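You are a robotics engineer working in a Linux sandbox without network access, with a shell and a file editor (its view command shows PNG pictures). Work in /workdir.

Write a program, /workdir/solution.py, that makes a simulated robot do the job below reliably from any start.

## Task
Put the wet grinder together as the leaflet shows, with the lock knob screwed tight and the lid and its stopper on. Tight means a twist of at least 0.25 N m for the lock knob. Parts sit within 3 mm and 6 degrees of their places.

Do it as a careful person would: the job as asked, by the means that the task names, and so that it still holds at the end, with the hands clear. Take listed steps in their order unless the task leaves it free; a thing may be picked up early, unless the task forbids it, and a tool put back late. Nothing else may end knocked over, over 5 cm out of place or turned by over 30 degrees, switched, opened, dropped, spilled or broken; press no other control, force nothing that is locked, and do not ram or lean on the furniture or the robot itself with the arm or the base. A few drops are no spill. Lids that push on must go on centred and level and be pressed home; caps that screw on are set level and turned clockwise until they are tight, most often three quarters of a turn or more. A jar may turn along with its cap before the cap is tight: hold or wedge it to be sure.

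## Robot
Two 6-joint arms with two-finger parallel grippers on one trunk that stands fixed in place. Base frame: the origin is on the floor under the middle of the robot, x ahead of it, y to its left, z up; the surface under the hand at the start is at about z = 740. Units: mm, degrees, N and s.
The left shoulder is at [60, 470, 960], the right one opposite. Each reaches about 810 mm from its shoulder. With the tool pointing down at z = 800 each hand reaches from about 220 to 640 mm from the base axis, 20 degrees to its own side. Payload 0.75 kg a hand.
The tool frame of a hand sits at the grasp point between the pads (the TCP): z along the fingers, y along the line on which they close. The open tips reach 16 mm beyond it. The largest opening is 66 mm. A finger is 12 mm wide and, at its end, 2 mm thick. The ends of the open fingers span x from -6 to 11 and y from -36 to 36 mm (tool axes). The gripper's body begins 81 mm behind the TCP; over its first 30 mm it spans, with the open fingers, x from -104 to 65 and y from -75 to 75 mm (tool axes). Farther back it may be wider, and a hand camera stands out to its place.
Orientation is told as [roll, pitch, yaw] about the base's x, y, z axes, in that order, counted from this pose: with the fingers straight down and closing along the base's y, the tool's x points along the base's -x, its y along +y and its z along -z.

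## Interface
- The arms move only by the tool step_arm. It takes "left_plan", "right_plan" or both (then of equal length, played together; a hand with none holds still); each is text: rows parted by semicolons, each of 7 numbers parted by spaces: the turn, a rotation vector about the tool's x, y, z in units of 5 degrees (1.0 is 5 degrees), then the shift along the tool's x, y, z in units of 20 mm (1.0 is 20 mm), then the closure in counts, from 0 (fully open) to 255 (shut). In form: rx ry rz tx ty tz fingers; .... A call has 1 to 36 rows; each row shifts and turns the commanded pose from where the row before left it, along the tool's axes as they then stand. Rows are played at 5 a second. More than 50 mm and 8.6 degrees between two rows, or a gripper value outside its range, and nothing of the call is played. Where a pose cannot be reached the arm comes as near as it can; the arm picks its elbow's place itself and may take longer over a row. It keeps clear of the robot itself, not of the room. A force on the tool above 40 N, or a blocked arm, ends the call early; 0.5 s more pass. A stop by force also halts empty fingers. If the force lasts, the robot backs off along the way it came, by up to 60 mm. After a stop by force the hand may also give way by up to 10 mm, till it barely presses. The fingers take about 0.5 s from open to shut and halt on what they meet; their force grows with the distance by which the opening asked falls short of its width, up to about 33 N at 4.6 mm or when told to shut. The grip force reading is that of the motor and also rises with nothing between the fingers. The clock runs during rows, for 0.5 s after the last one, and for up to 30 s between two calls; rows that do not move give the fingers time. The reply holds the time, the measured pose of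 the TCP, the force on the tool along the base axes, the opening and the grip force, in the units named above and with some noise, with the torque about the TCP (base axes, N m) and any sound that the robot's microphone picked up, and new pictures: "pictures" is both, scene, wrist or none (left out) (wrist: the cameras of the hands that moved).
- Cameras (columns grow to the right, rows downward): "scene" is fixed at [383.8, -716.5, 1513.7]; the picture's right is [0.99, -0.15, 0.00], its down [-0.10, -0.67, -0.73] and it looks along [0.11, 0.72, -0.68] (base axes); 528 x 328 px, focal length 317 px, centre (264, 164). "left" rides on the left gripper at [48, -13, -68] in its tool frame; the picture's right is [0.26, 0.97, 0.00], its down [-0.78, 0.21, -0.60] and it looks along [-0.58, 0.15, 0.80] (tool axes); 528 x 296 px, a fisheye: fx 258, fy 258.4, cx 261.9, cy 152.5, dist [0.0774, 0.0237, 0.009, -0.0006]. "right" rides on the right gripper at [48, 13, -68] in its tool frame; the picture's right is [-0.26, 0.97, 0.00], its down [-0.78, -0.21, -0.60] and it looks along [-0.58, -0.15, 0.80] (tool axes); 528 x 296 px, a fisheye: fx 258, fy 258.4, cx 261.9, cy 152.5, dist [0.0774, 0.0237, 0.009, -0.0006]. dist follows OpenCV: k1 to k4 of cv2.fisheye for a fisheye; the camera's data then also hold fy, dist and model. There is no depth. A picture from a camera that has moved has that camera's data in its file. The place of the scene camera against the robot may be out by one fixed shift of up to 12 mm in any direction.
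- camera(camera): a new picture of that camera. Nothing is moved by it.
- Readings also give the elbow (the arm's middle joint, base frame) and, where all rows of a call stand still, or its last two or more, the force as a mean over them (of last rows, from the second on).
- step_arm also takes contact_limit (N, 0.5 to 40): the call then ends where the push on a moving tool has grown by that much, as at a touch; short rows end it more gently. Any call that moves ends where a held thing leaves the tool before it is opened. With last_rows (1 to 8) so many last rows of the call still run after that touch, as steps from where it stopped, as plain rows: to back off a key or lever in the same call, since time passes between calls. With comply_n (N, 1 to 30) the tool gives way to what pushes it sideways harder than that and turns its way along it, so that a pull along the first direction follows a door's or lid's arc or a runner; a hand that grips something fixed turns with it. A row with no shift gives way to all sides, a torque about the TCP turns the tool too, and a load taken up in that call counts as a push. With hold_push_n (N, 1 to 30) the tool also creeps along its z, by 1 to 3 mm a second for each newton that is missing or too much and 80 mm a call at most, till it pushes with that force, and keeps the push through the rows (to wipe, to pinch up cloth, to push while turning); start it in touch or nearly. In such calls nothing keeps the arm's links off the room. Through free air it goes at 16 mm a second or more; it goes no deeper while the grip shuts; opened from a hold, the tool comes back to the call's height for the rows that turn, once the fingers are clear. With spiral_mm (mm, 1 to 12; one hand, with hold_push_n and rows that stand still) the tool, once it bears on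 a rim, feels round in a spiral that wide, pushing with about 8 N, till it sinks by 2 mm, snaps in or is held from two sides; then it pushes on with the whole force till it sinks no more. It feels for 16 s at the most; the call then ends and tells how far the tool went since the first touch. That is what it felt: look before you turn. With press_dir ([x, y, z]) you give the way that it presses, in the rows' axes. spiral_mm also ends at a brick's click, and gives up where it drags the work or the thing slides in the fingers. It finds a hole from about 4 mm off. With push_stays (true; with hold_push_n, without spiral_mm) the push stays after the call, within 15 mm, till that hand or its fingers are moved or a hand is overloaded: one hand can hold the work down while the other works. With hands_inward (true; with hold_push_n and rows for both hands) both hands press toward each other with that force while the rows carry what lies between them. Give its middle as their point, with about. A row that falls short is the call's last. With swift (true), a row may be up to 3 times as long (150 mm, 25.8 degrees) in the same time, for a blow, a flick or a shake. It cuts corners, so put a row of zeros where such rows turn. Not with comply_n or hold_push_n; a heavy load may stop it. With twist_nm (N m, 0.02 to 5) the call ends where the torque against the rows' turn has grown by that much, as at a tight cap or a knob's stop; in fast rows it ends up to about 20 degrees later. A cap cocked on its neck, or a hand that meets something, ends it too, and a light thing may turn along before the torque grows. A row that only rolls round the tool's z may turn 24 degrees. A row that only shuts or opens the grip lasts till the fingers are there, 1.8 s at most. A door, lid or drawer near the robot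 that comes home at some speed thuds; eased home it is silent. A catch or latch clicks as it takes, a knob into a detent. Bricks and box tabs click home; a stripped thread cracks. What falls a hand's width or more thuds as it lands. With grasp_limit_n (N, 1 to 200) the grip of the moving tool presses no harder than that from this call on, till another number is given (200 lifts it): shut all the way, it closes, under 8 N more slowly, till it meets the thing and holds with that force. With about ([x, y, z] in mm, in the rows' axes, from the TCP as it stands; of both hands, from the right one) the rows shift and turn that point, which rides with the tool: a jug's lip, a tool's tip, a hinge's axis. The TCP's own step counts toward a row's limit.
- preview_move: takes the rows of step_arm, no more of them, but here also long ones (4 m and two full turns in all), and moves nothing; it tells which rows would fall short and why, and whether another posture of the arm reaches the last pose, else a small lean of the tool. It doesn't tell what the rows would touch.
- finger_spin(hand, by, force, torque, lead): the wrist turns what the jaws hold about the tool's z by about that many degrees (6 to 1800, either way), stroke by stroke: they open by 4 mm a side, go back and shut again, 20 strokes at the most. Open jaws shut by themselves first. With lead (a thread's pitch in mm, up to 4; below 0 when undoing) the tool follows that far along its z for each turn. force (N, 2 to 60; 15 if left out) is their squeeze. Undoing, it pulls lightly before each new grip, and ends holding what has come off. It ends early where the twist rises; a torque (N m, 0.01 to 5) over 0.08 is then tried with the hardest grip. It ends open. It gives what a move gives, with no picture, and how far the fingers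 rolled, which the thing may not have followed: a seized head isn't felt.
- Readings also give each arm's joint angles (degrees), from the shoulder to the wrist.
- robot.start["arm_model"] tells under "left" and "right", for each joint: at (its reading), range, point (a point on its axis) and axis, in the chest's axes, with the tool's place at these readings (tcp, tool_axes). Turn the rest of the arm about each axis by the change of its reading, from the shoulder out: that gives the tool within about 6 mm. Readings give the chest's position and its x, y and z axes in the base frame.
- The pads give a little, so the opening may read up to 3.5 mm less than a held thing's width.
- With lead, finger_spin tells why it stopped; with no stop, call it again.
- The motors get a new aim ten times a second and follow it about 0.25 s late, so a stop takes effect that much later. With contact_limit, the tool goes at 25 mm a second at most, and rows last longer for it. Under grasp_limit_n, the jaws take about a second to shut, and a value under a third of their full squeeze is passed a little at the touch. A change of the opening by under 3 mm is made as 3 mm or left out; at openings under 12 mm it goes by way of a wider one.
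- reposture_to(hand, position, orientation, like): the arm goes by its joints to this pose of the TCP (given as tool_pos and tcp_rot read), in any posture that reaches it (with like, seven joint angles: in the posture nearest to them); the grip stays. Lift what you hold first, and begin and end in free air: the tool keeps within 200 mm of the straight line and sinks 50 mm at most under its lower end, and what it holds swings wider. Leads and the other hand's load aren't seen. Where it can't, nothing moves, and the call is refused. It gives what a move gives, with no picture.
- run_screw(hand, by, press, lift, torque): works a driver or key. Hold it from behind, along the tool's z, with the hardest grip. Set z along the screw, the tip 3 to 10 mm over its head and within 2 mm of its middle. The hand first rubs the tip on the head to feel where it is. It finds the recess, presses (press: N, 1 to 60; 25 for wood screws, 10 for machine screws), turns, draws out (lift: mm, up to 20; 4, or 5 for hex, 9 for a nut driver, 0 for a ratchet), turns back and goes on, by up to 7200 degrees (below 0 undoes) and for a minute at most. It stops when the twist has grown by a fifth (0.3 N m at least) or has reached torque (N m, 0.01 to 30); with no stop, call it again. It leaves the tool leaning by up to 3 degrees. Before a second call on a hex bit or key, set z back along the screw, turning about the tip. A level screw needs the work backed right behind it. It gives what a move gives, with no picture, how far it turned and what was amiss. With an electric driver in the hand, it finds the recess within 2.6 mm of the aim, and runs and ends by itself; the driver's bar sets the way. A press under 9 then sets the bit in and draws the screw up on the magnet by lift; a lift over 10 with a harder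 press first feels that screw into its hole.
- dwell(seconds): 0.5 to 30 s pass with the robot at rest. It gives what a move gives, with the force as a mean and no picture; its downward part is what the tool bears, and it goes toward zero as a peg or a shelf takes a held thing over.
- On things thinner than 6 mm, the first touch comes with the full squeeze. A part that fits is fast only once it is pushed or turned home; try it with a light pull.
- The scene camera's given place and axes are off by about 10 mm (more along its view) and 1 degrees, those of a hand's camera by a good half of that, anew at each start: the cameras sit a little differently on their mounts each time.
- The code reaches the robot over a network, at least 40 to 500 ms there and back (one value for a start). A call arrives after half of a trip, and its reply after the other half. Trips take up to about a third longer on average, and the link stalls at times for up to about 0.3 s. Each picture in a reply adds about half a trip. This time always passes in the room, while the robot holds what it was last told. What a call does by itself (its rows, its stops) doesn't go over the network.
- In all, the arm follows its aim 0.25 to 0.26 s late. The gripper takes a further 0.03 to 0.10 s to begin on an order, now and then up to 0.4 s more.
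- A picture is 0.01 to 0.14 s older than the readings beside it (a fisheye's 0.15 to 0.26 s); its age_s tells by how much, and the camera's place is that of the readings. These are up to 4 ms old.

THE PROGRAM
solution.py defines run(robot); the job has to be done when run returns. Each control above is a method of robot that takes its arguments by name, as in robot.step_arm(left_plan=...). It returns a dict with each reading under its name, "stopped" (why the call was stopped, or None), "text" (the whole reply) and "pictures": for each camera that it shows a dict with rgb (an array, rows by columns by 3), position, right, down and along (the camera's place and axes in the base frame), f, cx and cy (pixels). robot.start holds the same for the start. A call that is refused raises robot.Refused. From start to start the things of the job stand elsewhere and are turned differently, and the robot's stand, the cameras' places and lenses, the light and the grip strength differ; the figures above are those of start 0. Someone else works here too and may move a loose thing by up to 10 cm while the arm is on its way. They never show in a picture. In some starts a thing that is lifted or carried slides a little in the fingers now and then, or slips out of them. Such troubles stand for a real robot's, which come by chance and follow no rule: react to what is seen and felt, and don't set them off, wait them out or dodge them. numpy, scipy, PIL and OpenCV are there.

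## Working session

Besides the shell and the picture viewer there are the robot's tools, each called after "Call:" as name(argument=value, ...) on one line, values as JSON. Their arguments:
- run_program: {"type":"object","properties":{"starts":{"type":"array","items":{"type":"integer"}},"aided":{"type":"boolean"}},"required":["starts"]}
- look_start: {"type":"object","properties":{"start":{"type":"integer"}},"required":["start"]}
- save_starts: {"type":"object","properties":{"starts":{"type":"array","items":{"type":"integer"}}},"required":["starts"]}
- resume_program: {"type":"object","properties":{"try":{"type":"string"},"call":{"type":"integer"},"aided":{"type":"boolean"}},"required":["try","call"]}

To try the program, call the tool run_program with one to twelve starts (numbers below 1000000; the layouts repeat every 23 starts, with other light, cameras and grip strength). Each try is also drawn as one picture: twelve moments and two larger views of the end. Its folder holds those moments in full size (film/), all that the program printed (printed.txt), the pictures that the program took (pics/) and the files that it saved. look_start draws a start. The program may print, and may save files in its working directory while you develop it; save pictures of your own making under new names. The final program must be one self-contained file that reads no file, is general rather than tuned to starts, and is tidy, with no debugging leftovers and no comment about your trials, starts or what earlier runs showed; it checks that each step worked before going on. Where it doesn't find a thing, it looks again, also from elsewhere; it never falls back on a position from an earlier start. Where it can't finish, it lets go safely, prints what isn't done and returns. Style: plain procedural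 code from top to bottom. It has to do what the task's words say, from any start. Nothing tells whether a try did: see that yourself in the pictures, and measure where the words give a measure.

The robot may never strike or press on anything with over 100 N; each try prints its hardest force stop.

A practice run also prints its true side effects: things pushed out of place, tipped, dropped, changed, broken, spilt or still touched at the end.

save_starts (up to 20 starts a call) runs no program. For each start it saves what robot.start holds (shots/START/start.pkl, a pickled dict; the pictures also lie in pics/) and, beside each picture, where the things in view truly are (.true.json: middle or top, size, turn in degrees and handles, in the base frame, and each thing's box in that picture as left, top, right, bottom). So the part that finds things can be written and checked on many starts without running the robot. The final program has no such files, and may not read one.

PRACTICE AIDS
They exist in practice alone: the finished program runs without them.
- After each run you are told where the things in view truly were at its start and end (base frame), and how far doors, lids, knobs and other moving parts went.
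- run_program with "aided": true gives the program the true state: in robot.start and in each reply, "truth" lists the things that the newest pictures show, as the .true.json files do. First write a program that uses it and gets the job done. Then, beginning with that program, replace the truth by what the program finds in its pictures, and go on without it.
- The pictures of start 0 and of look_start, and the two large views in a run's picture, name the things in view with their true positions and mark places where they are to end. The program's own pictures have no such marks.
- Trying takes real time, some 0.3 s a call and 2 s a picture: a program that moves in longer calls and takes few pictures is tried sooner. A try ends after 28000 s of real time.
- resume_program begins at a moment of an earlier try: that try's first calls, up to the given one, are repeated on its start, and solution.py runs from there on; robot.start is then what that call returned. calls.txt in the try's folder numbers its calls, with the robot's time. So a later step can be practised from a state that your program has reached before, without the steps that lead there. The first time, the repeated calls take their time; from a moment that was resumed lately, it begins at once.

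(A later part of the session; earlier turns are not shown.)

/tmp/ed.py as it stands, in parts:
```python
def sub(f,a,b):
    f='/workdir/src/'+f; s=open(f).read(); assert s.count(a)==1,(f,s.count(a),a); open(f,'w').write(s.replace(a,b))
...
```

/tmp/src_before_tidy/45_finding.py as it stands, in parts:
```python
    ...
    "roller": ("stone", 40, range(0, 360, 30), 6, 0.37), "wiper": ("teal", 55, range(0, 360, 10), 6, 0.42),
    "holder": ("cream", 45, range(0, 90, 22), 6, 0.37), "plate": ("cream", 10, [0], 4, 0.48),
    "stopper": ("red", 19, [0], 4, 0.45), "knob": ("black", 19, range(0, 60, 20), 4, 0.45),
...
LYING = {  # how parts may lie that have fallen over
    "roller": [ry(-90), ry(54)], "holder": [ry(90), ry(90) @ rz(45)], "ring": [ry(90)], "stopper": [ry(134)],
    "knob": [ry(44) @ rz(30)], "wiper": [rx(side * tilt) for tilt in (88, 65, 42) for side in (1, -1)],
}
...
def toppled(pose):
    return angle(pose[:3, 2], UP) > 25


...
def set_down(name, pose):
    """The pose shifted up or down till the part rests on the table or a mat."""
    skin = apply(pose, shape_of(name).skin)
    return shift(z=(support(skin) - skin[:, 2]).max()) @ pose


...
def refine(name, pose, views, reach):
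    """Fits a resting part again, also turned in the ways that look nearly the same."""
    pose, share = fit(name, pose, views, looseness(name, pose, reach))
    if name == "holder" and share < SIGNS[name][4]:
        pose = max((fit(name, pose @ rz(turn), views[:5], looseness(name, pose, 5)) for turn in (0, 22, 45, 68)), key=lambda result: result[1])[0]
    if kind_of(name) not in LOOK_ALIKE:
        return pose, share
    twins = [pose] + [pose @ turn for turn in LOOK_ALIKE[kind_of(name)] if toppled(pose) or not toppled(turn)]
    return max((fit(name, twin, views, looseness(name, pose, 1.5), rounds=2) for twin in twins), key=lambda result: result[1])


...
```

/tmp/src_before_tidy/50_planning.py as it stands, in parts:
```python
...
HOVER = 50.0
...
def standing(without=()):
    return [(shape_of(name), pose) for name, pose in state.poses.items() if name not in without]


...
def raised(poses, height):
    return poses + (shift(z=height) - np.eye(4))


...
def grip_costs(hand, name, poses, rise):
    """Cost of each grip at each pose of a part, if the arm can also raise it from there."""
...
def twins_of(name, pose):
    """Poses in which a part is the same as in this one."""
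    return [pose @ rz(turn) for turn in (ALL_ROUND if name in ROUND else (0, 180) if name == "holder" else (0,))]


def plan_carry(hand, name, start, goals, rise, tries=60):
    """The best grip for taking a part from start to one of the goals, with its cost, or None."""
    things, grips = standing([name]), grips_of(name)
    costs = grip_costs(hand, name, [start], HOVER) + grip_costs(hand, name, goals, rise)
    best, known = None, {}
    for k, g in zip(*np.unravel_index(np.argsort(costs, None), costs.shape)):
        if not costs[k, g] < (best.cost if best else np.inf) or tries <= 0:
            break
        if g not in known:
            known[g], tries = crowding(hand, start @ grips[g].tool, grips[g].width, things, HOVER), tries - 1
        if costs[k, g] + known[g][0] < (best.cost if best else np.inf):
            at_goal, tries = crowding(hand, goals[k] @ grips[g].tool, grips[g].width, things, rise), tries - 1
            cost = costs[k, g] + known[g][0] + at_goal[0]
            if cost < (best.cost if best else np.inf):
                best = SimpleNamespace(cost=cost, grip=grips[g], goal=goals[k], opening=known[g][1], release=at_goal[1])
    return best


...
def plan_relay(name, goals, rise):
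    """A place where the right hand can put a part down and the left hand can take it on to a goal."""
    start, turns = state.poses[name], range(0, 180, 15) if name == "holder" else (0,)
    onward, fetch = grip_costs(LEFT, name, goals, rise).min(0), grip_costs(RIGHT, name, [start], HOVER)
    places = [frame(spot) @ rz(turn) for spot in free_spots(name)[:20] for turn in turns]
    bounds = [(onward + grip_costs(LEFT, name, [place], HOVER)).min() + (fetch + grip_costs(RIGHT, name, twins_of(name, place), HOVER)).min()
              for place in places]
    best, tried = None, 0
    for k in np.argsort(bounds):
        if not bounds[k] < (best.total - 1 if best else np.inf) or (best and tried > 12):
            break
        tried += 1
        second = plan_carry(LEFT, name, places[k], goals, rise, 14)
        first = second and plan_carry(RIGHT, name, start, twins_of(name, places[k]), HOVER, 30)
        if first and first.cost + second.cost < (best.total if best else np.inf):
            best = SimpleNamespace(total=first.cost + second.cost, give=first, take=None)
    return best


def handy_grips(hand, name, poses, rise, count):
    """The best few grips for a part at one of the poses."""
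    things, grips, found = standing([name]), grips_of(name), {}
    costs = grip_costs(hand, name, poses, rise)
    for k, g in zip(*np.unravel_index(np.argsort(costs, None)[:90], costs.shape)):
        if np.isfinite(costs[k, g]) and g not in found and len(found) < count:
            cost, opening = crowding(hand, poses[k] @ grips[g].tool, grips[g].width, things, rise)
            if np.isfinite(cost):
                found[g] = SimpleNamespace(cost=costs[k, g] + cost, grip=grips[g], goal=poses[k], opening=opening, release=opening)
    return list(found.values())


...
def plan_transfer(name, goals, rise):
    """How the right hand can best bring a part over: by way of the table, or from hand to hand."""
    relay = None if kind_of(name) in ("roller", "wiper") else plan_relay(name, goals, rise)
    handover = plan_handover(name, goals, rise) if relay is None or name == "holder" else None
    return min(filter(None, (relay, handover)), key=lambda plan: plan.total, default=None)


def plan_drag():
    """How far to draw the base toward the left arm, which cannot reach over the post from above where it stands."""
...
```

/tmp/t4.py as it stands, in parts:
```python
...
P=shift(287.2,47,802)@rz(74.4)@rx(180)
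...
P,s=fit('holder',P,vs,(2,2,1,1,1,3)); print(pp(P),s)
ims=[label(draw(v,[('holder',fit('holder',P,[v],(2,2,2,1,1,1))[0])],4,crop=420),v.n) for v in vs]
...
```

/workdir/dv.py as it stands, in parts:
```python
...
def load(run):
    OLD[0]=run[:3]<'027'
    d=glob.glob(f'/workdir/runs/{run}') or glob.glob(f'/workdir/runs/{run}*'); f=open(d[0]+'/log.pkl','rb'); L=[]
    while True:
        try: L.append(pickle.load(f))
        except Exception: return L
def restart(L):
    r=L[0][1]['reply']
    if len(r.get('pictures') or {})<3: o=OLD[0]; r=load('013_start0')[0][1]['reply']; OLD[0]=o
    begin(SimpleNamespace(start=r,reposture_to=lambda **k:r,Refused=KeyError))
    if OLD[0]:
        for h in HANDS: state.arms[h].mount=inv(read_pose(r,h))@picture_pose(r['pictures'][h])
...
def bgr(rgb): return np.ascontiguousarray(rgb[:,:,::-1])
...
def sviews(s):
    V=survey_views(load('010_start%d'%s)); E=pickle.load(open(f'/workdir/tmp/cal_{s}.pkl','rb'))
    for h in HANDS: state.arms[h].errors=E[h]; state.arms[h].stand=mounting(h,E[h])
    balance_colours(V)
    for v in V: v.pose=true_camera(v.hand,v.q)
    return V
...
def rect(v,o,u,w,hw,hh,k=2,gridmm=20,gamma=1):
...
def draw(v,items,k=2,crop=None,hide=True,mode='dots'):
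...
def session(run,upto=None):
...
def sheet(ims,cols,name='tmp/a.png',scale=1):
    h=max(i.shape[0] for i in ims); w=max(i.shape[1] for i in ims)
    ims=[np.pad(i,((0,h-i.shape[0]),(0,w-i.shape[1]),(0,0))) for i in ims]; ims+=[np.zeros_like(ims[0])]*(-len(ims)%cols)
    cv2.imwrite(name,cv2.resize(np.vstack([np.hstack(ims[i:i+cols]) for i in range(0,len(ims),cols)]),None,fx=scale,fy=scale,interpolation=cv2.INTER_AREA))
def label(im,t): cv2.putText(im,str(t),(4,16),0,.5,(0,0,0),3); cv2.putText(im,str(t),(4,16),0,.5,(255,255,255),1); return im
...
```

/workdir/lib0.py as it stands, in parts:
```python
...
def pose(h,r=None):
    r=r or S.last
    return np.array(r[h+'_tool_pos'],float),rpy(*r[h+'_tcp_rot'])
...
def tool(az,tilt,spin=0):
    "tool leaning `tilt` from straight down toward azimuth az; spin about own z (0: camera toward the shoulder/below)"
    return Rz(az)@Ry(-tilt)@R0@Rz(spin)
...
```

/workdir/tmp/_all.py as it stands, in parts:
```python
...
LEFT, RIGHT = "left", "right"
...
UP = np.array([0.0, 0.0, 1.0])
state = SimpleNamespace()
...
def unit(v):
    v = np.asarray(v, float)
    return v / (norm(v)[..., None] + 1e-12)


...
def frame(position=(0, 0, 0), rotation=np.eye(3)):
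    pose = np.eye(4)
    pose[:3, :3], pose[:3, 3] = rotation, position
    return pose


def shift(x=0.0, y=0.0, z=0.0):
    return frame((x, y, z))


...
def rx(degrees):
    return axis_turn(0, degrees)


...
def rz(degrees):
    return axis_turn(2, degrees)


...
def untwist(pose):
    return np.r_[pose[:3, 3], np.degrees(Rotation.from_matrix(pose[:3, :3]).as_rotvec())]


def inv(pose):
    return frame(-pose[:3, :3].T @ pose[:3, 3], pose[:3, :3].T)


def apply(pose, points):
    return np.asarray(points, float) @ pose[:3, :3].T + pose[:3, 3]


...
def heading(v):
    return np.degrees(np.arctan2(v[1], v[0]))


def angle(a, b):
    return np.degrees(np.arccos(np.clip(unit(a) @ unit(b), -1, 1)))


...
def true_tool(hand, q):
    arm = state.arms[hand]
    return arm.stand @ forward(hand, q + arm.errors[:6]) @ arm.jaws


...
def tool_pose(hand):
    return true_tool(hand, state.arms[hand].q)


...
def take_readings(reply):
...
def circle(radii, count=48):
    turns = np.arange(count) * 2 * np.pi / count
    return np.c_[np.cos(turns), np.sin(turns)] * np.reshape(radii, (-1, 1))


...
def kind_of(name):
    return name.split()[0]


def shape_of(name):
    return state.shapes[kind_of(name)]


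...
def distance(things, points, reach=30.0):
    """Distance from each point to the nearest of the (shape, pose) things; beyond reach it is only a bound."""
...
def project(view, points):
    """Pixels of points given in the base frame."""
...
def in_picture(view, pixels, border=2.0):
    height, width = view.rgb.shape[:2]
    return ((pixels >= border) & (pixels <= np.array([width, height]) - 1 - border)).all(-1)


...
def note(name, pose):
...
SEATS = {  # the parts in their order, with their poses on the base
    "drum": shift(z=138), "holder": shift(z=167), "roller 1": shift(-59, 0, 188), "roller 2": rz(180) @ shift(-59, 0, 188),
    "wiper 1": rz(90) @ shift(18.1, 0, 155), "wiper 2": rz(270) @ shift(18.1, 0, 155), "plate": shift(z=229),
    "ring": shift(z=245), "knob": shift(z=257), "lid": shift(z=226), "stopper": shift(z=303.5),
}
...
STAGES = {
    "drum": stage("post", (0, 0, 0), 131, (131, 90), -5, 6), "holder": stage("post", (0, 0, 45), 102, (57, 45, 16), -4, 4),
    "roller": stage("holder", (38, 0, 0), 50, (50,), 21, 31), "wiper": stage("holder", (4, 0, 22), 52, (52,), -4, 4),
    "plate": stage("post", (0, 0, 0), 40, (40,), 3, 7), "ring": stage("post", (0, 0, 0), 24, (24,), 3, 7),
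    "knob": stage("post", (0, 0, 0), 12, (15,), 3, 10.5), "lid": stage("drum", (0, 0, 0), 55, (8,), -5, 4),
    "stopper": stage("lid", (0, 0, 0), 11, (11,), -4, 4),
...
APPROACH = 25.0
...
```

```bash
cd /workdir; export OMP_NUM_THREADS=1; cat > /tmp/e4.py <<'EOF'
import sys; sys.path.insert(0,'/tmp')
from ed import *
sub('50_planning.py','''(best.cost if best else np.inf) or tries <= 0:''','''(best.cost if best else np.inf) or (best and tries <= 0):''')
sub('50_planning.py','''    for k, g in zip(*np.unravel_index(np.argsort(costs, None)[:90], costs.shape)):
        if np.isfinite(costs[k, g]) and g not in found and len(found) < count:
''','''    for rank, (k, g) in enumerate(zip(*np.unravel_index(np.argsort(costs, None), costs.shape))):
        if np.isfinite(costs[k, g]) and g not in found and len(found) < (count if rank < 90 else min(count, 12)):
''')
sub('50_planning.py','''    onward, fetch = grip_costs(LEFT, name, goals, rise).min(0), grip_costs(RIGHT, name, [start], HOVER)
''','''    if not handy_grips(RIGHT, name, [start], HOVER, 1):
        return None
    onward, fetch = grip_costs(LEFT, name, goals, rise).min(0), grip_costs(RIGHT, name, [start], HOVER)
''')
sub('50_planning.py','''or (best and tried > 12):''','''or tried > (12 if best else 40):''')
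sub('45_finding.py','''"holder": ("cream", 45, range(0, 90, 22), 6, 0.37)''','''"holder": ("cream", 45, range(0, 90, 22), 6, 0.42)''')
sub('45_finding.py','''if toppled(pose) or not toppled(turn)]''','''if name in state.lost or not toppled(turn)]''')
EOF
python3 /tmp/e4.py; cat > /tmp/t_fall.py <<'EOF'
exec(open('/workdir/dv.py').read())
names=sys.argv[1].split(','); N=int(sys.argv[2]); rng=np.random.default_rng(5); tot={}
EXTRA={'holder':[rx(180)],'knob':[rx(180)],'plate':[rx(180)]}
for s in map(int,sys.argv[3:]):
    if glob.glob('runs/012_start%d'%s): session('012_start%d'%s)
    else: sviews(s)
    state.poses,state.table_edge=pickle.load(open(f'tmp/poses_{s}.pkl','rb')); P=state.poses; note('board',P['board'])
    st=plan_drag(); note('base',frame(st)@P['base']); B=P['base']
    for n in SEATS:
        clear,low=STAGES[kind_of(n)].clear,STAGES[kind_of(n)].low; low=max(low,0); goals,rise=raised(np.array(twins_of(n,B@SEATS[n])),low),clear+APPROACH-low
        if kind_of(n) in names:
            P0=P[n]; sh=shape_of(n)
            for i,ly in enumerate([np.eye(4)]+LYING.get(kind_of(n),[])+[e for e in EXTRA.get(kind_of(n),[]) if not any(np.allclose(e,l) for l in LYING.get(kind_of(n),[]))]):
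                for k in range(N):
                    for _ in range(100):
                        c=apply(P0,sh.middle)[:2] if rng.random()<.6 or kind_of(n) in('drum','lid','roller','wiper') else np.array([320,-30.])
                        c=c+rng.uniform(20,100)*circle(1,360)[rng.integers(360)]
                        T=set_down(n,shift(*c,0)@rz(rng.uniform(0,360))@ly@frame(-sh.middle)); sk=apply(T,sh.skin)
                        if distance(standing((n,'board','mat','racks')),sk).min()>6 and sk[:,0].min()>state.table_edge: break
                    P[n]=T; t0=time.time()
                    p=plan_carry(LEFT,n,T,goals,rise); q=None
                    if not p: q=plan_transfer(n,goals,rise)
                    a=tot.setdefault((kind_of(n),i),[0,0,0,[]]); a[0]+=1; a[2]=max(a[2],round(time.time()-t0))
                    if not p and not q: a[1]+=1; a[3].append('S%d(%d,%d y%d g%d h%d)'%(s,*c,heading(T[:2,2] if toppled(T) and i else T[:2,0]),distance(standing((n,'board','mat','racks')),sk,99).min(),len(handy_grips(RIGHT,n,[T],HOVER,5))))
        P[n]=B@SEATS[n]
for k,a in tot.items(): print(k,'%d/%d none, %ds'%(a[1],a[0],a[2]),' '.join(a[3][:7]))
EOF
(timeout 550 python3 /tmp/t_fall.py holder,plate,ring,knob,stopper,lid,drum 2 0 3 6 9 12 16 21 > /tmp/o1 2>&1 & timeout 550 python3 /tmp/t_fall.py roller,wiper 1 0 3 6 9 12 16 21 > /tmp/o2 2>&1; wait); cat /tmp/o1 /tmp/o2
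```

```text
('drum', 0) 0/14 none, 0s 
('holder', 0) 0/14 none, 3s 
('holder', 1) 4/14 none, 4s S0(725,-91 y53 g21 h0) S3(734,-170 y-97 g15 h0) S12(666,-88 y91 g82 h0) S16(659,-131 y-25 g35 h0)
('holder', 2) 2/14 none, 5s S0(298,21 y-72 g9 h0) S9(730,-65 y-72 g9 h0)
('holder', 3) 2/14 none, 5s S9(306,-52 y-37 g47 h0) S16(307,-80 y150 g14 h0)
('plate', 0) 0/14 none, 3s 
('plate', 1) 14/14 none, 0s S0(316,-86 y-10 g66 h0) S0(620,-263 y166 g40 h0) S3(712,-176 y8 g61 h0) S3(594,-206 y-17 g36 h0) S6(299,-65 y19 g56 h0) S6(509,-194 y-24 g51 h0) S9(589,-232 y38 g55 h0)
('ring', 0) 0/14 none, 10s 
('ring', 1) 5/14 none, 5s S0(696,-220 y56 g80 h0) S3(528,-123 y77 g76 h0) S3(610,-90 y-6 g99 h0) S9(263,-25 y160 g60 h0) S16(684,-366 y49 g67 h0)
('knob', 0) 0/14 none, 6s 
('knob', 1) 1/14 none, 4s S0(685,-321 y20 g94 h1)
('knob', 2) 14/14 none, 0s S0(619,-383 y-115 g82 h0) S0(288,19 y73 g31 h0) S3(546,-353 y44 g68 h0) S3(370,-47 y44 g49 h0) S6(560,-362 y98 g66 h0) S6(511,-273 y177 g10 h0) S9(505,-408 y86 g99 h0)
('lid', 0) 0/14 none, 0s 
('stopper', 0) 0/14 none, 4s 
('stopper', 1) 1/14 none, 16s S12(297,-24 y-107 g7 h0)
('roller', 0) 0/14 none, 2s 
('roller', 1) 0/14 none, 1s 
('roller', 2) 5/14 none, 2s S6(378,-206 y134 g58 h0) S6(286,-35 y159 g38 h0) S12(412,-262 y32 g28 h0) S12(338,-191 y148 g75 h0) S21(244,-77 y13 g28 h0)
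('wiper', 0) 2/14 none, 1s S3(386,-403 y-178 g24 h5) S16(334,-364 y160 g65 h5)
('wiper', 1) 4/14 none, 1s S3(362,-338 y-17 g99 h0) S9(437,-346 y-24 g8 h0) S16(484,-425 y158 g40 h0) S21(360,-394 y-129 g8 h0)
('wiper', 2) 2/14 none, 1s S3(414,-353 y-153 g58 h0) S6(418,-367 y140 g19 h0)
('wiper', 3) 3/14 none, 1s S3(366,-335 y152 g40 h0) S16(361,-414 y153 g43 h0) S21(214,-377 y164 g99 h0)
('wiper', 4) 2/14 none, 1s S3(298,-396 y-1 g97 h0) S21(218,-344 y4 g99 h0)
('wiper', 5) 1/14 none, 1s S0(374,-329 y152 g38 h5)
('wiper', 6) 1/14 none, 1s S6(394,-328 y70 g11 h5)
```

```bash
cd /workdir; export OMP_NUM_THREADS=1; grep -n "draw_base\|locate_base\|check_seat\|^== .* on\|misplacement \[\|Trouble" runs/035_start108/printed.txt | cut -c1-130 | head -50; sed -n '/roller 1 lined up/,/roller 1 on/p;/roller 2 lined up/,/roller 2 on/p' runs/035_start108/printed.txt | cut -c1-120
```

```text
2:   [40] fit base in locate_base by llrr: 0.63 d [ 0.6 -1.2 -0.7 -0.2  0.1 -0.3]
3:   [40] fit base in locate_base by llrr: 0.63 d [ 0.  -0.  -0.1 -0.1  0.  -0.1]
4:   [40] fit post in locate_base by llrr: 0.53 d [-0.4 -0.6  0.3 -0.  -0.1  0. ]
6:   [46] fit post in draw_base by l: 0.57 d [ 2.2 -0.8 -0.3 -0.   0.  -0. ]
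8:   [64] draw_base [437.9  74.4 738.6  -4.5   0.3]
9:   [76] fit base in locate_base by llrr: 0.64 d [ 0.6  0.2 -0.2  0.1  0.   0.9]
10:   [76] fit base in locate_base by llrr: 0.64 d [ 0.   0.  -0.1  0.   0.   0. ]
11:   [76] fit post in locate_base by llrr: 0.48 d [-0.4 -0.3  0.1 -0.  -0.1  0. ]
13:   [82] fit post in draw_base by l: 0.55 d [-0.1 -0.2 -0.1  0.  -0.   0. ]
15:   [98] draw_base [398.7  96.4 738.4  -3.6   0.2]
16:   [110] fit base in locate_base by llrr: 0.63 d [ 3.1 -1.5 -0.   0.   0.   5.1]
17:   [110] fit base in locate_base by llrr: 0.63 d [-0.  0. -0.  0.  0.  0.]
18:   [110] fit post in locate_base by llrr: 0.46 d [-0.2 -0.1  0.3 -0.  -0.1 -0. ]
35:   [139] misplacement [ 0.02 -0.83 -0.26]
42:   [210] fit drum in check_seat by l: 0.54 d [ 0.7  0.7 -4.2 -0.5  0.8  0.1]
43:== drum on: call 210 t 318 cpu 42 wall 537
65:   [273] misplacement [ 0.46 -1.67 -0.38]
74:   [315] fit holder in check_seat by l: 0.43 d [-0.4  0.7 -3.8  0.1 -0.1 -0.5]
75:== holder on: call 315 t 443 cpu 47 wall 700
96:   [371] misplacement [ 0.18  0.94 -1.74]
101:   [397] fit roller 1 in check_seat by l: 0.15 d [-1.  -2.1  4.3  0.  -0.  -0.4]
102:== roller 1 on: call 397 t 546 cpu 52 wall 860
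123:   [450] misplacement [-1.31  0.29 -0.85]
129:Trouble: the roller 2 stays 40 mm too high.
140:   [488] misplacement [-0.58 -1.25 -0.02]
145:   [515] fit roller 2 in check_seat by l: 0.07 d [-1.1 -0.2  2.3  0.  -0.  -0.1]
146:== roller 2 on: call 515 t 698 cpu 61 wall 1171
167:   [567] misplacement [-0.54 -2.58  0.32]
172:   [603] fit wiper 1 in check_seat by l: 0.36 d [-1.2  1.1 -5.2 -0.  -0.1 -1.1]
173:== wiper 1 on: call 603 t 813 cpu 67 wall 1356
194:   [652] misplacement [0.17 0.43 0.15]
200:   [691] fit wiper 2 in check_seat by l: 0.37 d [ 0.9 -0.5 -5.4 -0.  -0.  -0. ]
201:== wiper 2 on: call 691 t 924 cpu 73 wall 1557
223:   [750] misplacement [ 0.57  0.35 -0.69]
228:   [776] fit plate in check_seat by l: 0.48 d [-1.2  0.3 -3.3  0.1  0.1 -0. ]
229:== plate on: call 776 t 1036 cpu 77 wall 1745
251:   [839] misplacement [ 0.52  0.55 -0.47]
256:   [862] fit ring in check_seat by l: 0.32 d [-0.9  0.3 -4.4 -0.1 -0.1  0. ]
257:== ring on: call 862 t 1156 cpu 83 wall 1920
279:   [925] misplacement [0.97 0.61 0.16]
311:== knob on: call 1026 t 1413 cpu 90 wall 2636
326:   [1055] misplacement [-1.16 -0.56 -0.34]
331:   [1092] fit lid in check_seat by l: 0.82 d [ 0.2 -1.4 -3.9  0.1 -0.  -0. ]
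332:== lid on: call 1092 t 1491 cpu 93 wall 2812
354:   [1163] misplacement [-0.89  1.4  -0.18]
360:   [1191] fit stopper in check_seat by l: 0.56 d [ 1.6 -1.4 -4.3  0.4  0.6  0. ]
361:== stopper on: call 1191 t 1609 cpu 98 wall 3044
== roller 1 lined up: call 371 t 523 cpu 52 wall 817
   [372] descend short 0.0 push -1.2
   [385] descend short 0.0 push -0.9
   [392] descend short 0.0 push 0.2
   [397] fit roller 1 in check_seat by l: 0.15 d [-1.  -2.1  4.3  0.  -0.  -0.4]
== roller 1 on: call 397 t 546 cpu 52 wall 860
== roller 2 lined up: call 450 t 625 cpu 57 wall 1001
   [450] descend short 0.0 push -3.8
   [462] descend short 0.0 push -3.8
   [466] descend short 20.7 push 5.7
   [470] descend short 18.8 push 11.0
Trouble: the roller 2 stays 40 mm too high.
== trouble 470: call 470 t 642 cpu 57 wall 1043
   [488] fit roller 2 in fitted by l: 0.37 d [-0.4 -0.2  0.3  0.3  0.1  0.1]
   [488] fit roller 2 in fitted by rrl: 0.27 d [ 0.3 -0.  -0.3  0.2  0.3  0. ]
   [488] fit roller 2 in fitted by rrl: 0.27 d [-0.1 -0.2 -0.1  0.5  2.4  0. ]
   [488] fit roller 2 in misplacement by r: 0.20 d [ 0.8  0.6  1.1 -0.   0.  -0. ]
   [488] fit holder in misplacement by r: 0.34 d [ 1.1 -1.2  1.7 -0.   0.  -0. ]
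   [488] fit roller 2 in misplacement by r: 0.35 d [-0.6  0.9 -0.3  0.   0.   0. ]
   [488] fit holder in misplacement by r: 0.25 d [-0.1  2.3  0.1 -0.   0.   0. ]
   [488] fit roller 2 in misplacement by l: 0.38 d [-0.  -0.4 -0.2 -0.  -0.  -0. ]
   [488] fit holder in misplacement by l: 0.29 d [-0.8  0.2  0.2  0.   0.   0. ]
   [488] misplacement [-0.58 -1.25 -0.02]
== roller 2 lined up: call 488 t 669 cpu 60 wall 1099
   [488] descend short 0.0 push -1.6
   [500] descend short 0.0 push 0.5
   [510] descend short 0.0 push -1.2
   [515] fit roller 2 in check_seat by l: 0.07 d [-1.1 -0.2  2.3  0.  -0.  -0.1]
== roller 2 on: call 515 t 698 cpu 61 wall 1171
```

```bash
cd /workdir; export OMP_NUM_THREADS=1; cat > /tmp/t8.py <<'EOF'
exec(open('/workdir/dv.py').read())
L,V=session(sys.argv[1],'none'); ims=[]
for v in V:
    if v.n in map(int,sys.argv[2].split(',')):
        B=v.poses['base']; im=rect(v,apply(B,(0,0,float(sys.argv[3]))),B[:3,0],B[:3,1],105,105,k=2,gridmm=105)
        ims.append(label(im,'%d %s'%(v.n,v.hand)))
sheet(ims,3)
EOF
python3 /tmp/t8.py 035_start108 397,515,603,691,776,1092 215
```

```text
(no output)
```

View /workdir/tmp/a.png

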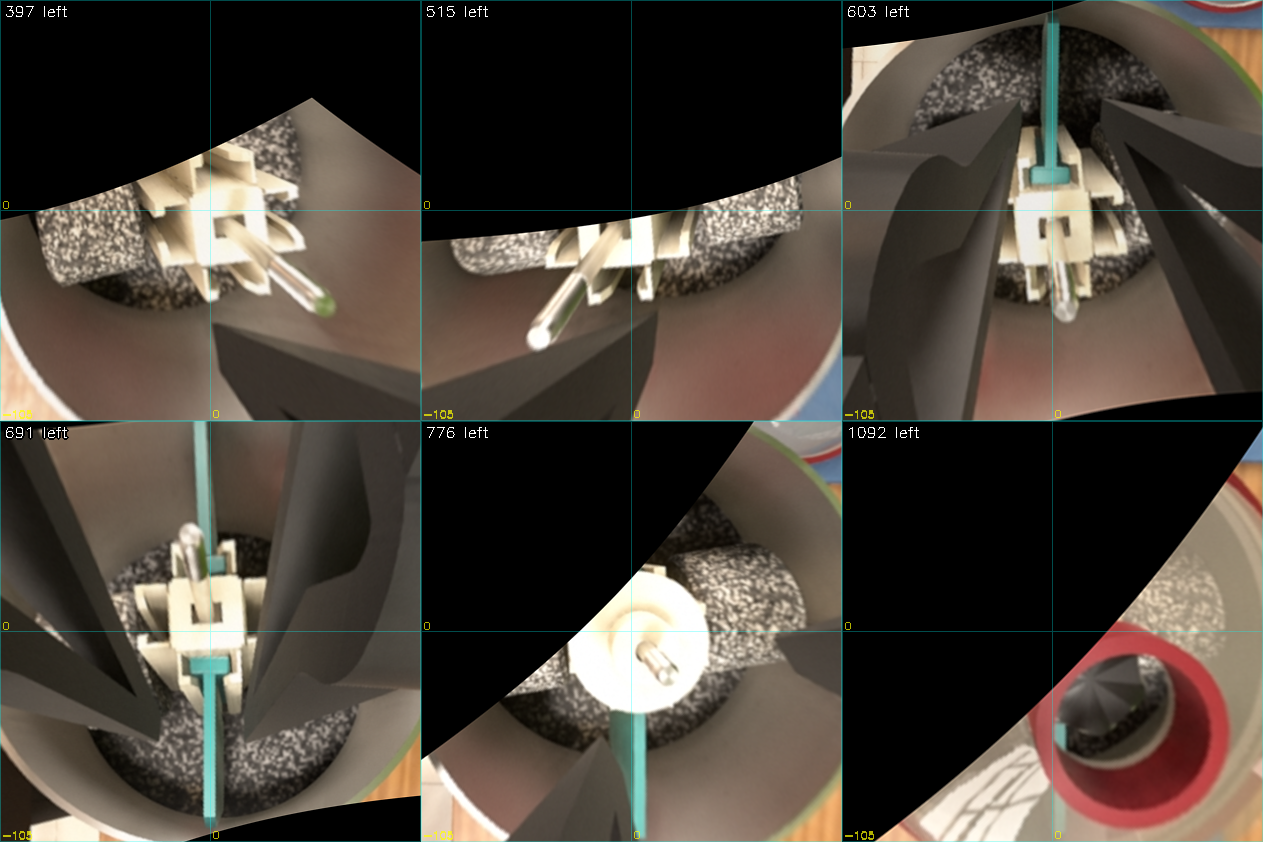

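```bash
cd /workdir; export OMP_NUM_THREADS=1; cat > /tmp/t9.py <<'EOF'
exec(open('/workdir/dv.py').read())
for run in sys.argv[1:]:
    L=load(run); restart(L); ck={}
    for i,(n,k) in enumerate(L):
        if n=='checkpoint' and k['tag'].startswith('roller'): ck[k['tag']]=(i,k)
    for name in ('roller 1','roller 2'):
        if name+' lined up' not in ck: continue
        i,k=ck[name+' lined up']; vars(state).update(k['state']); tr=state.transfer
        g=state.held[LEFT][1]; seat=state.poses['base']@state.seat
        roll=lambda T: np.degrees(np.arctan2(T[2,1],T[2,2]))
        lean=lambda gr: np.degrees(np.arctan2(gr.tool[1,2],-gr.tool[2,2]))
        # pose at release
        for n2,k2 in L[i:ck[name+' on'][0]]:
            if 'left_tool_pos' in k2['reply'] and k2['reply']['left_opening']<52 : last=k2['reply']
            elif 'left_tool_pos' in k2['reply']: break
        take_readings(last); R=tool_pose(LEFT)@g; d=untwist(inv(seat)@R)
        f=[kk for t,(j,kk) in ck.items() if t.startswith(name+' fetch')][-1]['state']
        gr=f['held'][RIGHT][1]
        print(run[4:],name,'give %.0f twin %.1f take %.0f'%(lean(tr.give.grip),roll(tr.twin),lean(tr.take.grip)),'origin roll %.1f'%roll(f['origins'][RIGHT]),'R-grasp',untwist(tr.give.grip.closed@gr)[[1,2,3]].round(1),'L-grasp',untwist(tr.take.grip.closed@g)[[1,2,3]].round(1),'rel',d.round(1),'tilt at meet %.0f'%angle(tr.place[:3,2],UP))
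EOF
python3 /tmp/t9.py 035_start92 035_start93 035_start95 035_start97 035_start98 035_start108 035_start113
```

```text
start92 roller 1 give -10 twin 84.8 take -20 origin roll -0.0 R-grasp [-0.5  0.   0.2] L-grasp [ 1.5 -0.3  1.8] rel [ 0.4  0.7 20.2  0.9 -0.1  0.2] tilt at meet 30
start92 roller 2 give 10 twin 84.8 take 20 origin roll 0.0 R-grasp [0.8 0.1 1.9] L-grasp [ 0.5  0.4 -0.3] rel [ 0.7 -0.1 20.6 -0.6  0.  -0.1] tilt at meet 30
start93 roller 1 give -10 twin 84.8 take -20 origin roll 0.0 R-grasp [-0.8 -0.2  0.1] L-grasp [0.4 0.4 1.2] rel [-0.8  0.6 19.9  0.4 -0.6  0.2] tilt at meet 30
start93 roller 2 give 10 twin 84.8 take 20 origin roll 0.0 R-grasp [-0.5  1.4  0.5] L-grasp [-2.8 -0.9 -2.1] rel [-1.4 -1.2 20.5 -1.7 -0.2 -0.1] tilt at meet 30
start95 roller 1 give -10 twin 84.8 take -20 origin roll 0.0 R-grasp [0.3 0.  0.4] L-grasp [ 0.4  0.7 -0.7] rel [-0.3  1.5 19.1  1.1  0.2  0.2] tilt at meet 30
start95 roller 2 give -0 twin -95.2 take 20 origin roll 0.0 R-grasp [-0.1 -0.2  0.7] L-grasp [-0.3  0.3  0.6] rel [-0.6 -2.4 19.8 -0.9 -0.1 -0.1] tilt at meet 30
start97 roller 1 give -10 twin 84.8 take -20 origin roll 0.0 R-grasp [0.3 0.6 0. ] L-grasp [ 1.9 -0.7  1.2] rel [-1.1  0.3 21.1  0.3 -0.6  0.7] tilt at meet 30
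start97 roller 2 give -0 twin -95.2 take 20 origin roll 0.0 R-grasp [-0.9  0.4 -0.6] L-grasp [ 0.6 -0.5 -1.4] rel [-0.8 -0.5 21.8 -0.5  0.6  0.2] tilt at meet 30
start98 roller 1 give -10 twin 84.8 take -20 origin roll -0.0 R-grasp [ 0.5  0.2 -0.3] L-grasp [-0.5 -0.  -0.8] rel [ 0.9 -1.4 19.3 -0.5 -0.8  0.5] tilt at meet 30
start98 roller 2 give 0 twin -95.2 take 20 origin roll -0.4 R-grasp [-0.4 -0.5  0.2] L-grasp [-0.7  0.5  0.4] rel [-0.9 -0.5 21.1 -0.1  0.3  0.2] tilt at meet 29
start108 roller 1 give -10 twin 84.8 take -20 origin roll 0.0 R-grasp [-0.5  0.8  0. ] L-grasp [-1.4  1.   1.3] rel [-1.5 -0.6 21.1  0.3  0.3 -0.1] tilt at meet 30
start108 roller 2 give 10 twin 84.8 take 20 origin roll 0.0 R-grasp [ 0.1  0.2 -0.9] L-grasp [-0.   1.1 -4.5] rel [-0.9 -1.5 19.8  0.3 -0.3 -0. ] tilt at meet 30
start113 roller 1 give -0 twin 107.3 take -30 origin roll 0.0 R-grasp [-0.9 -0.4 -1.1] L-grasp [ 1.3  0.7 -1.3] rel [-1.1  1.1 19.8  0.1 -0.3 -0.1] tilt at meet 30
start113 roller 2 give 0 twin -95.2 take 20 origin roll -0.0 R-grasp [-0.  -0.5  0.2] L-grasp [-0.5 -5.7  0.6] rel [-0.8 -1.4 21.  -0.4  0.7  0.2] tilt at meet 30
```

```bash
cd /workdir; export OMP_NUM_THREADS=1; cat > /tmp/t10.py <<'EOF'
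exec(open('/workdir/dv.py').read())
ims=[]
for run in sys.argv[1:]:
    L,V=session(run,'none'); k=0
    for v in V:
        P=dict(v.poses); P.update({n:true_tool(h,v.hands[h][0])@g for h,(n,g) in v.held.items()})
        if any(n=='roller 1' for n,g in v.held.values()):
            T=P['roller 1']; e=apply(inv(T),v.pose[:3,3])
            print(run,v.n,v.hand,list(v.held),e.round())
            if abs(e[0])>60:
                s=np.sign(e[0]); im=rect(v,apply(T,(22*s,0,0)),T[:3,1],T[:3,2],42,42,k=5,gridmm=42); ims.append(label(im,'%s %d %s'%(run[9:],v.n,v.hand)))
sheet(ims,3)
EOF
python3 /tmp/t10.py 035_start108 035_start92
```

```text
035_start108 332 right ['right'] [14. 56. 91.]
035_start108 335 right ['right'] [14. 57. 90.]
035_start108 339 left ['right'] [ -12. -119.   91.]
035_start108 341 left ['right'] [-12. -93.  78.]
035_start108 355 left ['left'] [-11.  66.  84.]
035_start108 367 right ['left'] [  17. -190.   77.]
035_start108 370 right ['left'] [ -54. -200.  142.]
035_start108 371 left ['left'] [-11.  67.  81.]
035_start92 302 right ['right'] [12. 52. 85.]
035_start92 305 right ['right'] [12. 53. 85.]
035_start92 309 left ['right'] [  -6. -116.   93.]
035_start92 311 left ['right'] [ -8. -94.  83.]
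035_start92 322 left ['left'] [-7. 68. 80.]
035_start92 334 right ['left'] [-204.    9.  103.]
035_start92 337 right ['left'] [-71. 222.  87.]
035_start92 338 left ['left'] [-8. 69. 77.]
```

View /workdir/tmp/a.png

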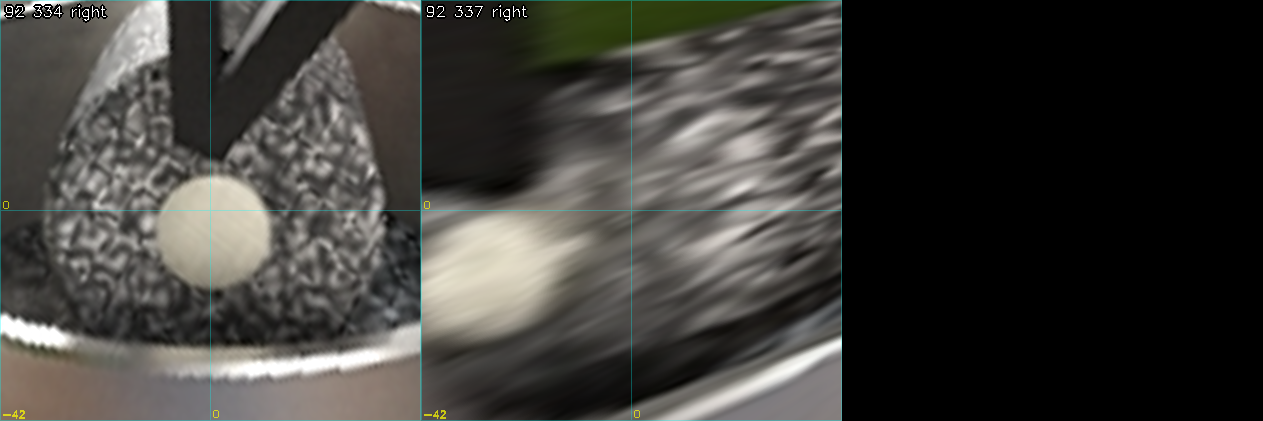

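```bash
cd /workdir; ls runs/035_start108 runs/035_start108/film | head -40; tail -3 runs/035_start108/calls.txt | cut -c1-300; cat /tmp/peek.py; grep -h -i "roller" runs/034_start62/printed.txt | grep -i "true\|peek" | head -20 | cut -c1-200
```

```text
runs/035_start108:
calls.txt
film
film.png
log.pkl
pics
printed.txt
solution.py

runs/035_start108/film:
00_0s.png
01_46s.png
02_111s.png
03_177s.png
04_277s.png
05_379s.png
06_582s.png
07_763s.png
08_943s.png
09_1163s.png
10_1360s.png
11_1617s.png
1193 1612.4 s step_arm
1194 1613.2 s reposture_to
1195 1616.4 s step_arm
def peek(tag):
    r=state.robot.camera(camera='left'); T=r.get('truth') or []
    if isinstance(T,dict): T=T.get('left') or T.get('things')
    B=state.poses['base']; by=heading(B[:2,0]); out=''; ax=B[:3,3]
    for t in T:
        if t['name']=='grinder base': by=by+wrap(t['yaw']-by,90)
        if t['name']=='roller holder': ax=np.array(t['centre'])
    for t in T:
        k={'roller holder':'H','stone roller':'R','batter wiper':'W'}.get(t['name'])
        if k and norm((t['centre']-ax)[:2])<100:
            d=rz(-by)[:3,:3]@(t['centre']-ax); q=int(round(heading(d)/90))%4; d=rz(-90*q)[:3,:3]@d
            out+=' %s%s y%+.0f t%d z%.0f'%(k,'' if k=='H' else '%d r%.1f s%+.1f'%(q,d[0],d[1]),wrap(t['yaw']-by,90),t['tilt'],t['centre'][2])+' |'
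    print('   PEEK [%d] %-9s (base %+.1f)%s'%(state.robot.n,tag,by-heading(B[:2,0]),out),flush=True)
def spied(name,before=None,after=None,only=None):
    f=globals()[name]
    def g(*a,**k):
        on=(only is None or sys._getframe(1).f_code.co_name in only) and PEEK[0]
        if on and before: peek(before)
        r=f(*a,**k)
        if on and after: peek(after)
        return r
    globals()[name]=g
PEEK=[False]
def peeking():
    spied('descend',None,'down',('lower_into_place',)); spied('line_up',None,'lined'); spied('let_go',None,'raised',('put_on',)); spied('relax',None,'relaxed',('open_to',)); spied('anchor','opened',None,('open_to',))
    f=globals()['put_on']
    def put(name):
        PEEK[0]=kind_of(name) in('holder','roller','wiper')
        try: f(name)
        finally: PEEK[0]=False
    globals()['put_on']=put
   PEEK roller 1 at [ 285.1  -88.   773.8 -150.     0. ] [([419.0, -137.0, 782.0], -90.0, 6), ([257.0, -66.0, 774.0], 30.0, 60)]
   PEEK roller 1 at [ 285.1  -88.   773.8 -150.     0. ] [([272.0, -96.0, 773.0], 31.0, 11), ([404.0, 53.0, 33.0], 30.0, 90)]
```

```bash
cd /workdir; export OMP_NUM_THREADS=1; python3 - <<'EOF'
import json,glob
for s in range(23):
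    o=[]
    for f in glob.glob(f'shots/{s}/pics/000_scene.true.json'):
        for t in json.load(open(f))['things']:
            if t['name']=='stone roller': o.append({k:v for k,v in t.items() if k not in('name','box')})
    print(s,o if s in (0,16) else [(t['centre'],t['yaw'],t['tilt']) for t in o])
EOF
cat > /tmp/t11.py <<'EOF'
exec(open('/workdir/dv.py').read())
ims=[]
for run in sys.argv[1:]:
    L,V=session(run,'none'); k=0
    for v in V:
        P=dict(v.poses); P.update({n:true_tool(h,v.hands[h][0])@g for h,(n,g) in v.held.items()})
        if 'right' in v.held and v.held['right'][0]=='roller 1' and k<4:
            k+=1; T=P['roller 1']
            if k in(1,4):
                a,x=np.meshgrid(np.radians(np.arange(-100,100,.5)),np.arange(-22,22,.3))
                uv=project(v,apply(T,np.dstack([x,33.4*np.sin(a),33.4*np.cos(a)]))).astype(np.float32)
                ims.append(label(cv2.remap(bgr(v.rgb),uv,None,cv2.INTER_CUBIC),'%s %d %s'%(run[9:],v.n,v.hand)))
sheet(ims,2,scale=1.4)
EOF
python3 /tmp/t11.py 035_start108 035_start92 035_start93 035_start95
```

```text
0 [{'centre': [419.0, -137.0, 782.0], 'size': [67.0, 68.0, 68.0], 'yaw': -90.0, 'tilt': 6, 'foot_top_z': [744.0, 819.0]}, {'centre': [419.0, -242.0, 782.0], 'size': [67.0, 68.0, 68.0], 'yaw': -90.0, 'tilt': 6, 'foot_top_z': [744.0, 819.0]}]
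1 [([419.0, -137.0, 782.0], -90.0, 6), ([419.0, -242.0, 782.0], -90.0, 6)]
2 [([369.0, -137.0, 782.0], -90.0, 6), ([369.0, -242.0, 782.0], -90.0, 6)]
3 [([419.0, -137.0, 782.0], -90.0, 6), ([419.0, -242.0, 782.0], -90.0, 6)]
4 [([419.0, -137.0, 782.0], -90.0, 6), ([419.0, -242.0, 782.0], -90.0, 6)]
5 [([419.0, -87.0, 782.0], -90.0, 6), ([419.0, -192.0, 782.0], -90.0, 6)]
6 [([301.0, -102.0, 774.0], 103.0, 0), ([366.0, -257.0, 782.0], -78.0, 6)]
7 [([419.0, -137.0, 782.0], -90.0, 6), ([419.0, -242.0, 782.0], -90.0, 6)]
8 [([419.0, -137.0, 782.0], -90.0, 6), ([419.0, -242.0, 782.0], -90.0, 6)]
9 [([419.0, -137.0, 782.0], -90.0, 6), ([419.0, -242.0, 782.0], -90.0, 6)]
10 [([419.0, -137.0, 782.0], -90.0, 6), ([419.0, -242.0, 782.0], -90.0, 6)]
11 [([418.0, -129.0, 782.0], -90.0, 6), ([417.0, -234.0, 782.0], -90.0, 6)]
12 [([419.0, -137.0, 782.0], -90.0, 6), ([419.0, -242.0, 782.0], -90.0, 6)]
13 [([414.0, -131.0, 782.0], -92.0, 6), ([411.0, -236.0, 782.0], -92.0, 6)]
14 [([417.0, -146.0, 782.0], -96.0, 6), ([405.0, -251.0, 782.0], -96.0, 6)]
15 [([419.0, -87.0, 782.0], -90.0, 6), ([419.0, -192.0, 782.0], -90.0, 6)]
16 [{'centre': [419.0, -137.0, 782.0], 'size': [67.0, 68.0, 68.0], 'yaw': -90.0, 'tilt': 6, 'foot_top_z': [744.0, 819.0]}, {'centre': [419.0, -242.0, 782.0], 'size': [67.0, 68.0, 68.0], 'yaw': -90.0, 'tilt': 6, 'foot_top_z': [744.0, 819.0]}]
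17 [([419.0, -87.0, 782.0], -90.0, 6), ([419.0, -192.0, 782.0], -90.0, 6)]
18 [([419.0, -137.0, 782.0], -90.0, 6), ([419.0, -242.0, 782.0], -90.0, 6)]
19 [([419.0, -137.0, 782.0], -90.0, 6), ([419.0, -242.0, 782.0], -90.0, 6)]
20 [([419.0, -137.0, 782.0], -90.0, 6), ([419.0, -242.0, 782.0], -90.0, 6)]
21 [([319.0, -137.0, 782.0], -90.0, 6), ([319.0, -242.0, 782.0], -90.0, 6)]
22 [([419.0, -137.0, 782.0], -90.0, 6), ([419.0, -242.0, 782.0], -90.0, 6)]
```

View /workdir/tmp/a.png

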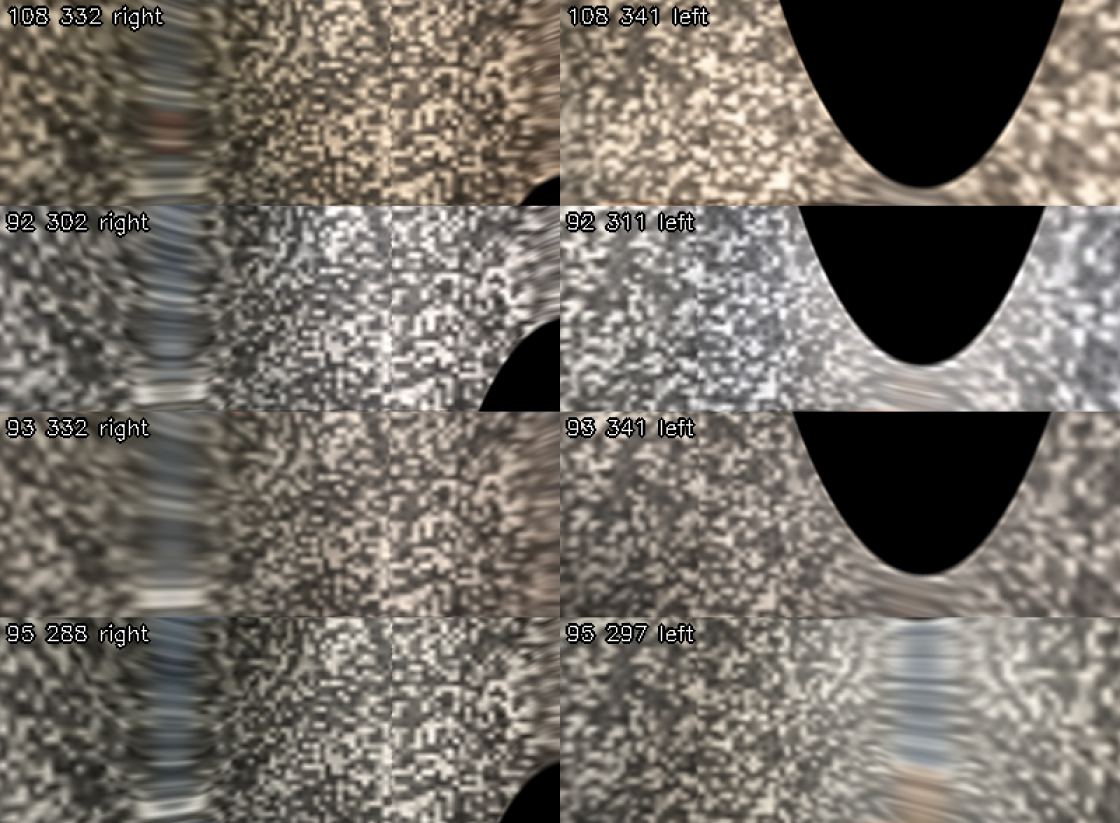

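```bash
cd /workdir; export OMP_NUM_THREADS=1; cat > /tmp/t12.py <<'EOF'
exec(open('/workdir/dv.py').read())
def unwrap(v,T):
    a,x=np.meshgrid(np.radians(np.arange(-180,180,.5)),np.arange(-20,20,.3))
    N=np.dstack([0*x,np.sin(a),np.cos(a)]); X=apply(T,np.dstack([x,0*x,0*x])+33.4*N); uv=project(v,X).astype(np.float32)
    ok=((N@T[:3,:3].T)*unit(v.pose[:3,3]-X)).sum(-1)>.55; ok&=in_picture(v,uv,3)
    g=cv2.remap(v.rgb[...,1].astype(np.float32),uv,None,cv2.INTER_CUBIC); g=cv2.GaussianBlur(g,(0,0),1.2)-cv2.GaussianBlur(g,(0,0),6)
    return g*ok
def corr(a,b):
    c=np.fft.irfft2(np.fft.rfft2(a)*np.conj(np.fft.rfft2(b)),a.shape); c=np.roll(c,(8,50),(0,1))[:17,:101]
    i,j=np.unravel_index(c.argmax(),c.shape); return (j-50)*.5,c.max()/c.std()
ref={}
for run in sys.argv[1:]:
    L,V=session(run,'none')
    for name in('roller 1','roller 2'):
        tw=[k['state']['transfer'].twin for n,k in L if n=='checkpoint' and k['tag']==name+' held'][-1]; tw=round(np.degrees(np.arctan2(tw[2,1],tw[2,2])))
        out=''
        vs=[v for v in V if any(n==name for n,g in v.held.values())]
        lv=[v for v in vs if v.hand=='left' and 'left' in v.held]; rv=[v for v in vs if v.hand=='right' and 'right' in v.held]
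        for key,v in (('R0',rv[0]),('R1',rv[-1]),('L0',lv[0]),('L1',lv[-1])):
            nxt=[k['state'] for n,k in L if k.get('state') and k['n']>=v.n+(n!='checkpoint') and v.hand in k['state']['held']][0]
            T=true_tool(v.hand,v.q)@nxt['held'][v.hand][1]
            if key[0]=='L': T=T@rx(-tw)
            u=unwrap(v,T); kk=(name,key[0],tw if key[0]=='L' else 0)
            ref.setdefault(kk,u); out+=' %s %.1f (%.0f)'%(key,*corr(u,ref[kk]))
        print(run[9:],name,tw,out,flush=True)
EOF
python3 /tmp/t12.py 035_start92 035_start93 035_start95 035_start97 035_start98 035_start108 035_start113
```

```text
92 roller 1 85  R0 0.0 (9) R1 0.0 (9) L0 0.0 (9) L1 -1.5 (8)
92 roller 2 85  R0 0.0 (9) R1 1.0 (9) L0 0.0 (9) L1 0.0 (9)
93 roller 1 85  R0 -0.5 (9) R1 -1.0 (8) L0 -1.5 (8) L1 -1.5 (8)
93 roller 2 85  R0 -1.5 (8) R1 -2.0 (8) L0 -3.0 (8) L1 -1.5 (8)
95 roller 1 85  R0 0.0 (9) R1 0.0 (9) L0 -2.5 (8) L1 -2.5 (8)
95 roller 2 -95  R0 -1.0 (9) R1 -0.5 (8) L0 0.0 (8) L1 -0.5 (8)
97 roller 1 85  R0 -1.0 (9) R1 -1.5 (8) L0 -2.0 (9) L1 -4.0 (8)
97 roller 2 -95  R0 -2.5 (8) R1 -2.0 (8) L0 -3.5 (8) L1 -3.5 (8)
98 roller 1 85  R0 -1.5 (8) R1 -1.5 (8) L0 -5.0 (8) L1 -5.0 (8)
98 roller 2 -95  R0 4.5 (8) R1 5.0 (8) L0 2.5 (8) L1 3.0 (8)
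108 roller 1 85  R0 -0.5 (9) R1 0.5 (9) L0 -0.5 (8) L1 0.0 (8)
108 roller 2 85  R0 -2.5 (9) R1 -2.5 (9) L0 -4.0 (8) L1 -7.5 (8)
113 roller 1 107  R0 -1.0 (9) R1 -1.5 (8) L0 0.0 (8) L1 0.5 (8)
113 roller 2 -95  R0 -0.5 (9) R1 -0.5 (9) L0 -1.5 (8) L1 -1.5 (8)
```

```bash
cd /workdir; export OMP_NUM_THREADS=1; cat > /tmp/t13.py <<'EOF'
exec(open('/workdir/dv.py').read())
L,V=session(sys.argv[1],'none'); ims=[]
for v in V:
    if v.n in map(int,sys.argv[2].split(',')):
        B=v.poses['base']; state.poses=dict(v.poses); it=[(n,B@SEATS[n]) for n in('roller 1','roller 2')]+[('holder',v.poses['holder'])]
        im=draw(v,it,2,crop=(640,420)); ims.append(label(im,'%d %s'%(v.n,v.hand)))
print([(v.n,v.hand[0]) for v in V if 380<v.n<800])
sheet(ims,2)
EOF
python3 /tmp/t13.py 035_start108 397,446,449,515,746,776
```

```text
[(397, 'l'), (403, 'r'), (405, 'r'), (415, 'r'), (418, 'r'), (422, 'l'), (424, 'l'), (435, 'l'), (446, 'r'), (449, 'r'), (450, 'l'), (484, 'r'), (487, 'r'), (488, 'l'), (515, 'l'), (521, 'r'), (523, 'r'), (533, 'r'), (536, 'r'), (540, 'l'), (542, 'l'), (552, 'l'), (563, 'r'), (566, 'r'), (567, 'l'), (603, 'l'), (609, 'r'), (611, 'r'), (619, 'r'), (622, 'r'), (626, 'l'), (628, 'l'), (637, 'l'), (648, 'r'), (651, 'r'), (652, 'l'), (691, 'l'), (697, 'r'), (699, 'r'), (707, 'r'), (710, 'r'), (727, 'l'), (729, 'l'), (737, 'l'), (746, 'r'), (749, 'r'), (750, 'l'), (776, 'l'), (782, 'r'), (784, 'r'), (793, 'r'), (796, 'r')]
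```

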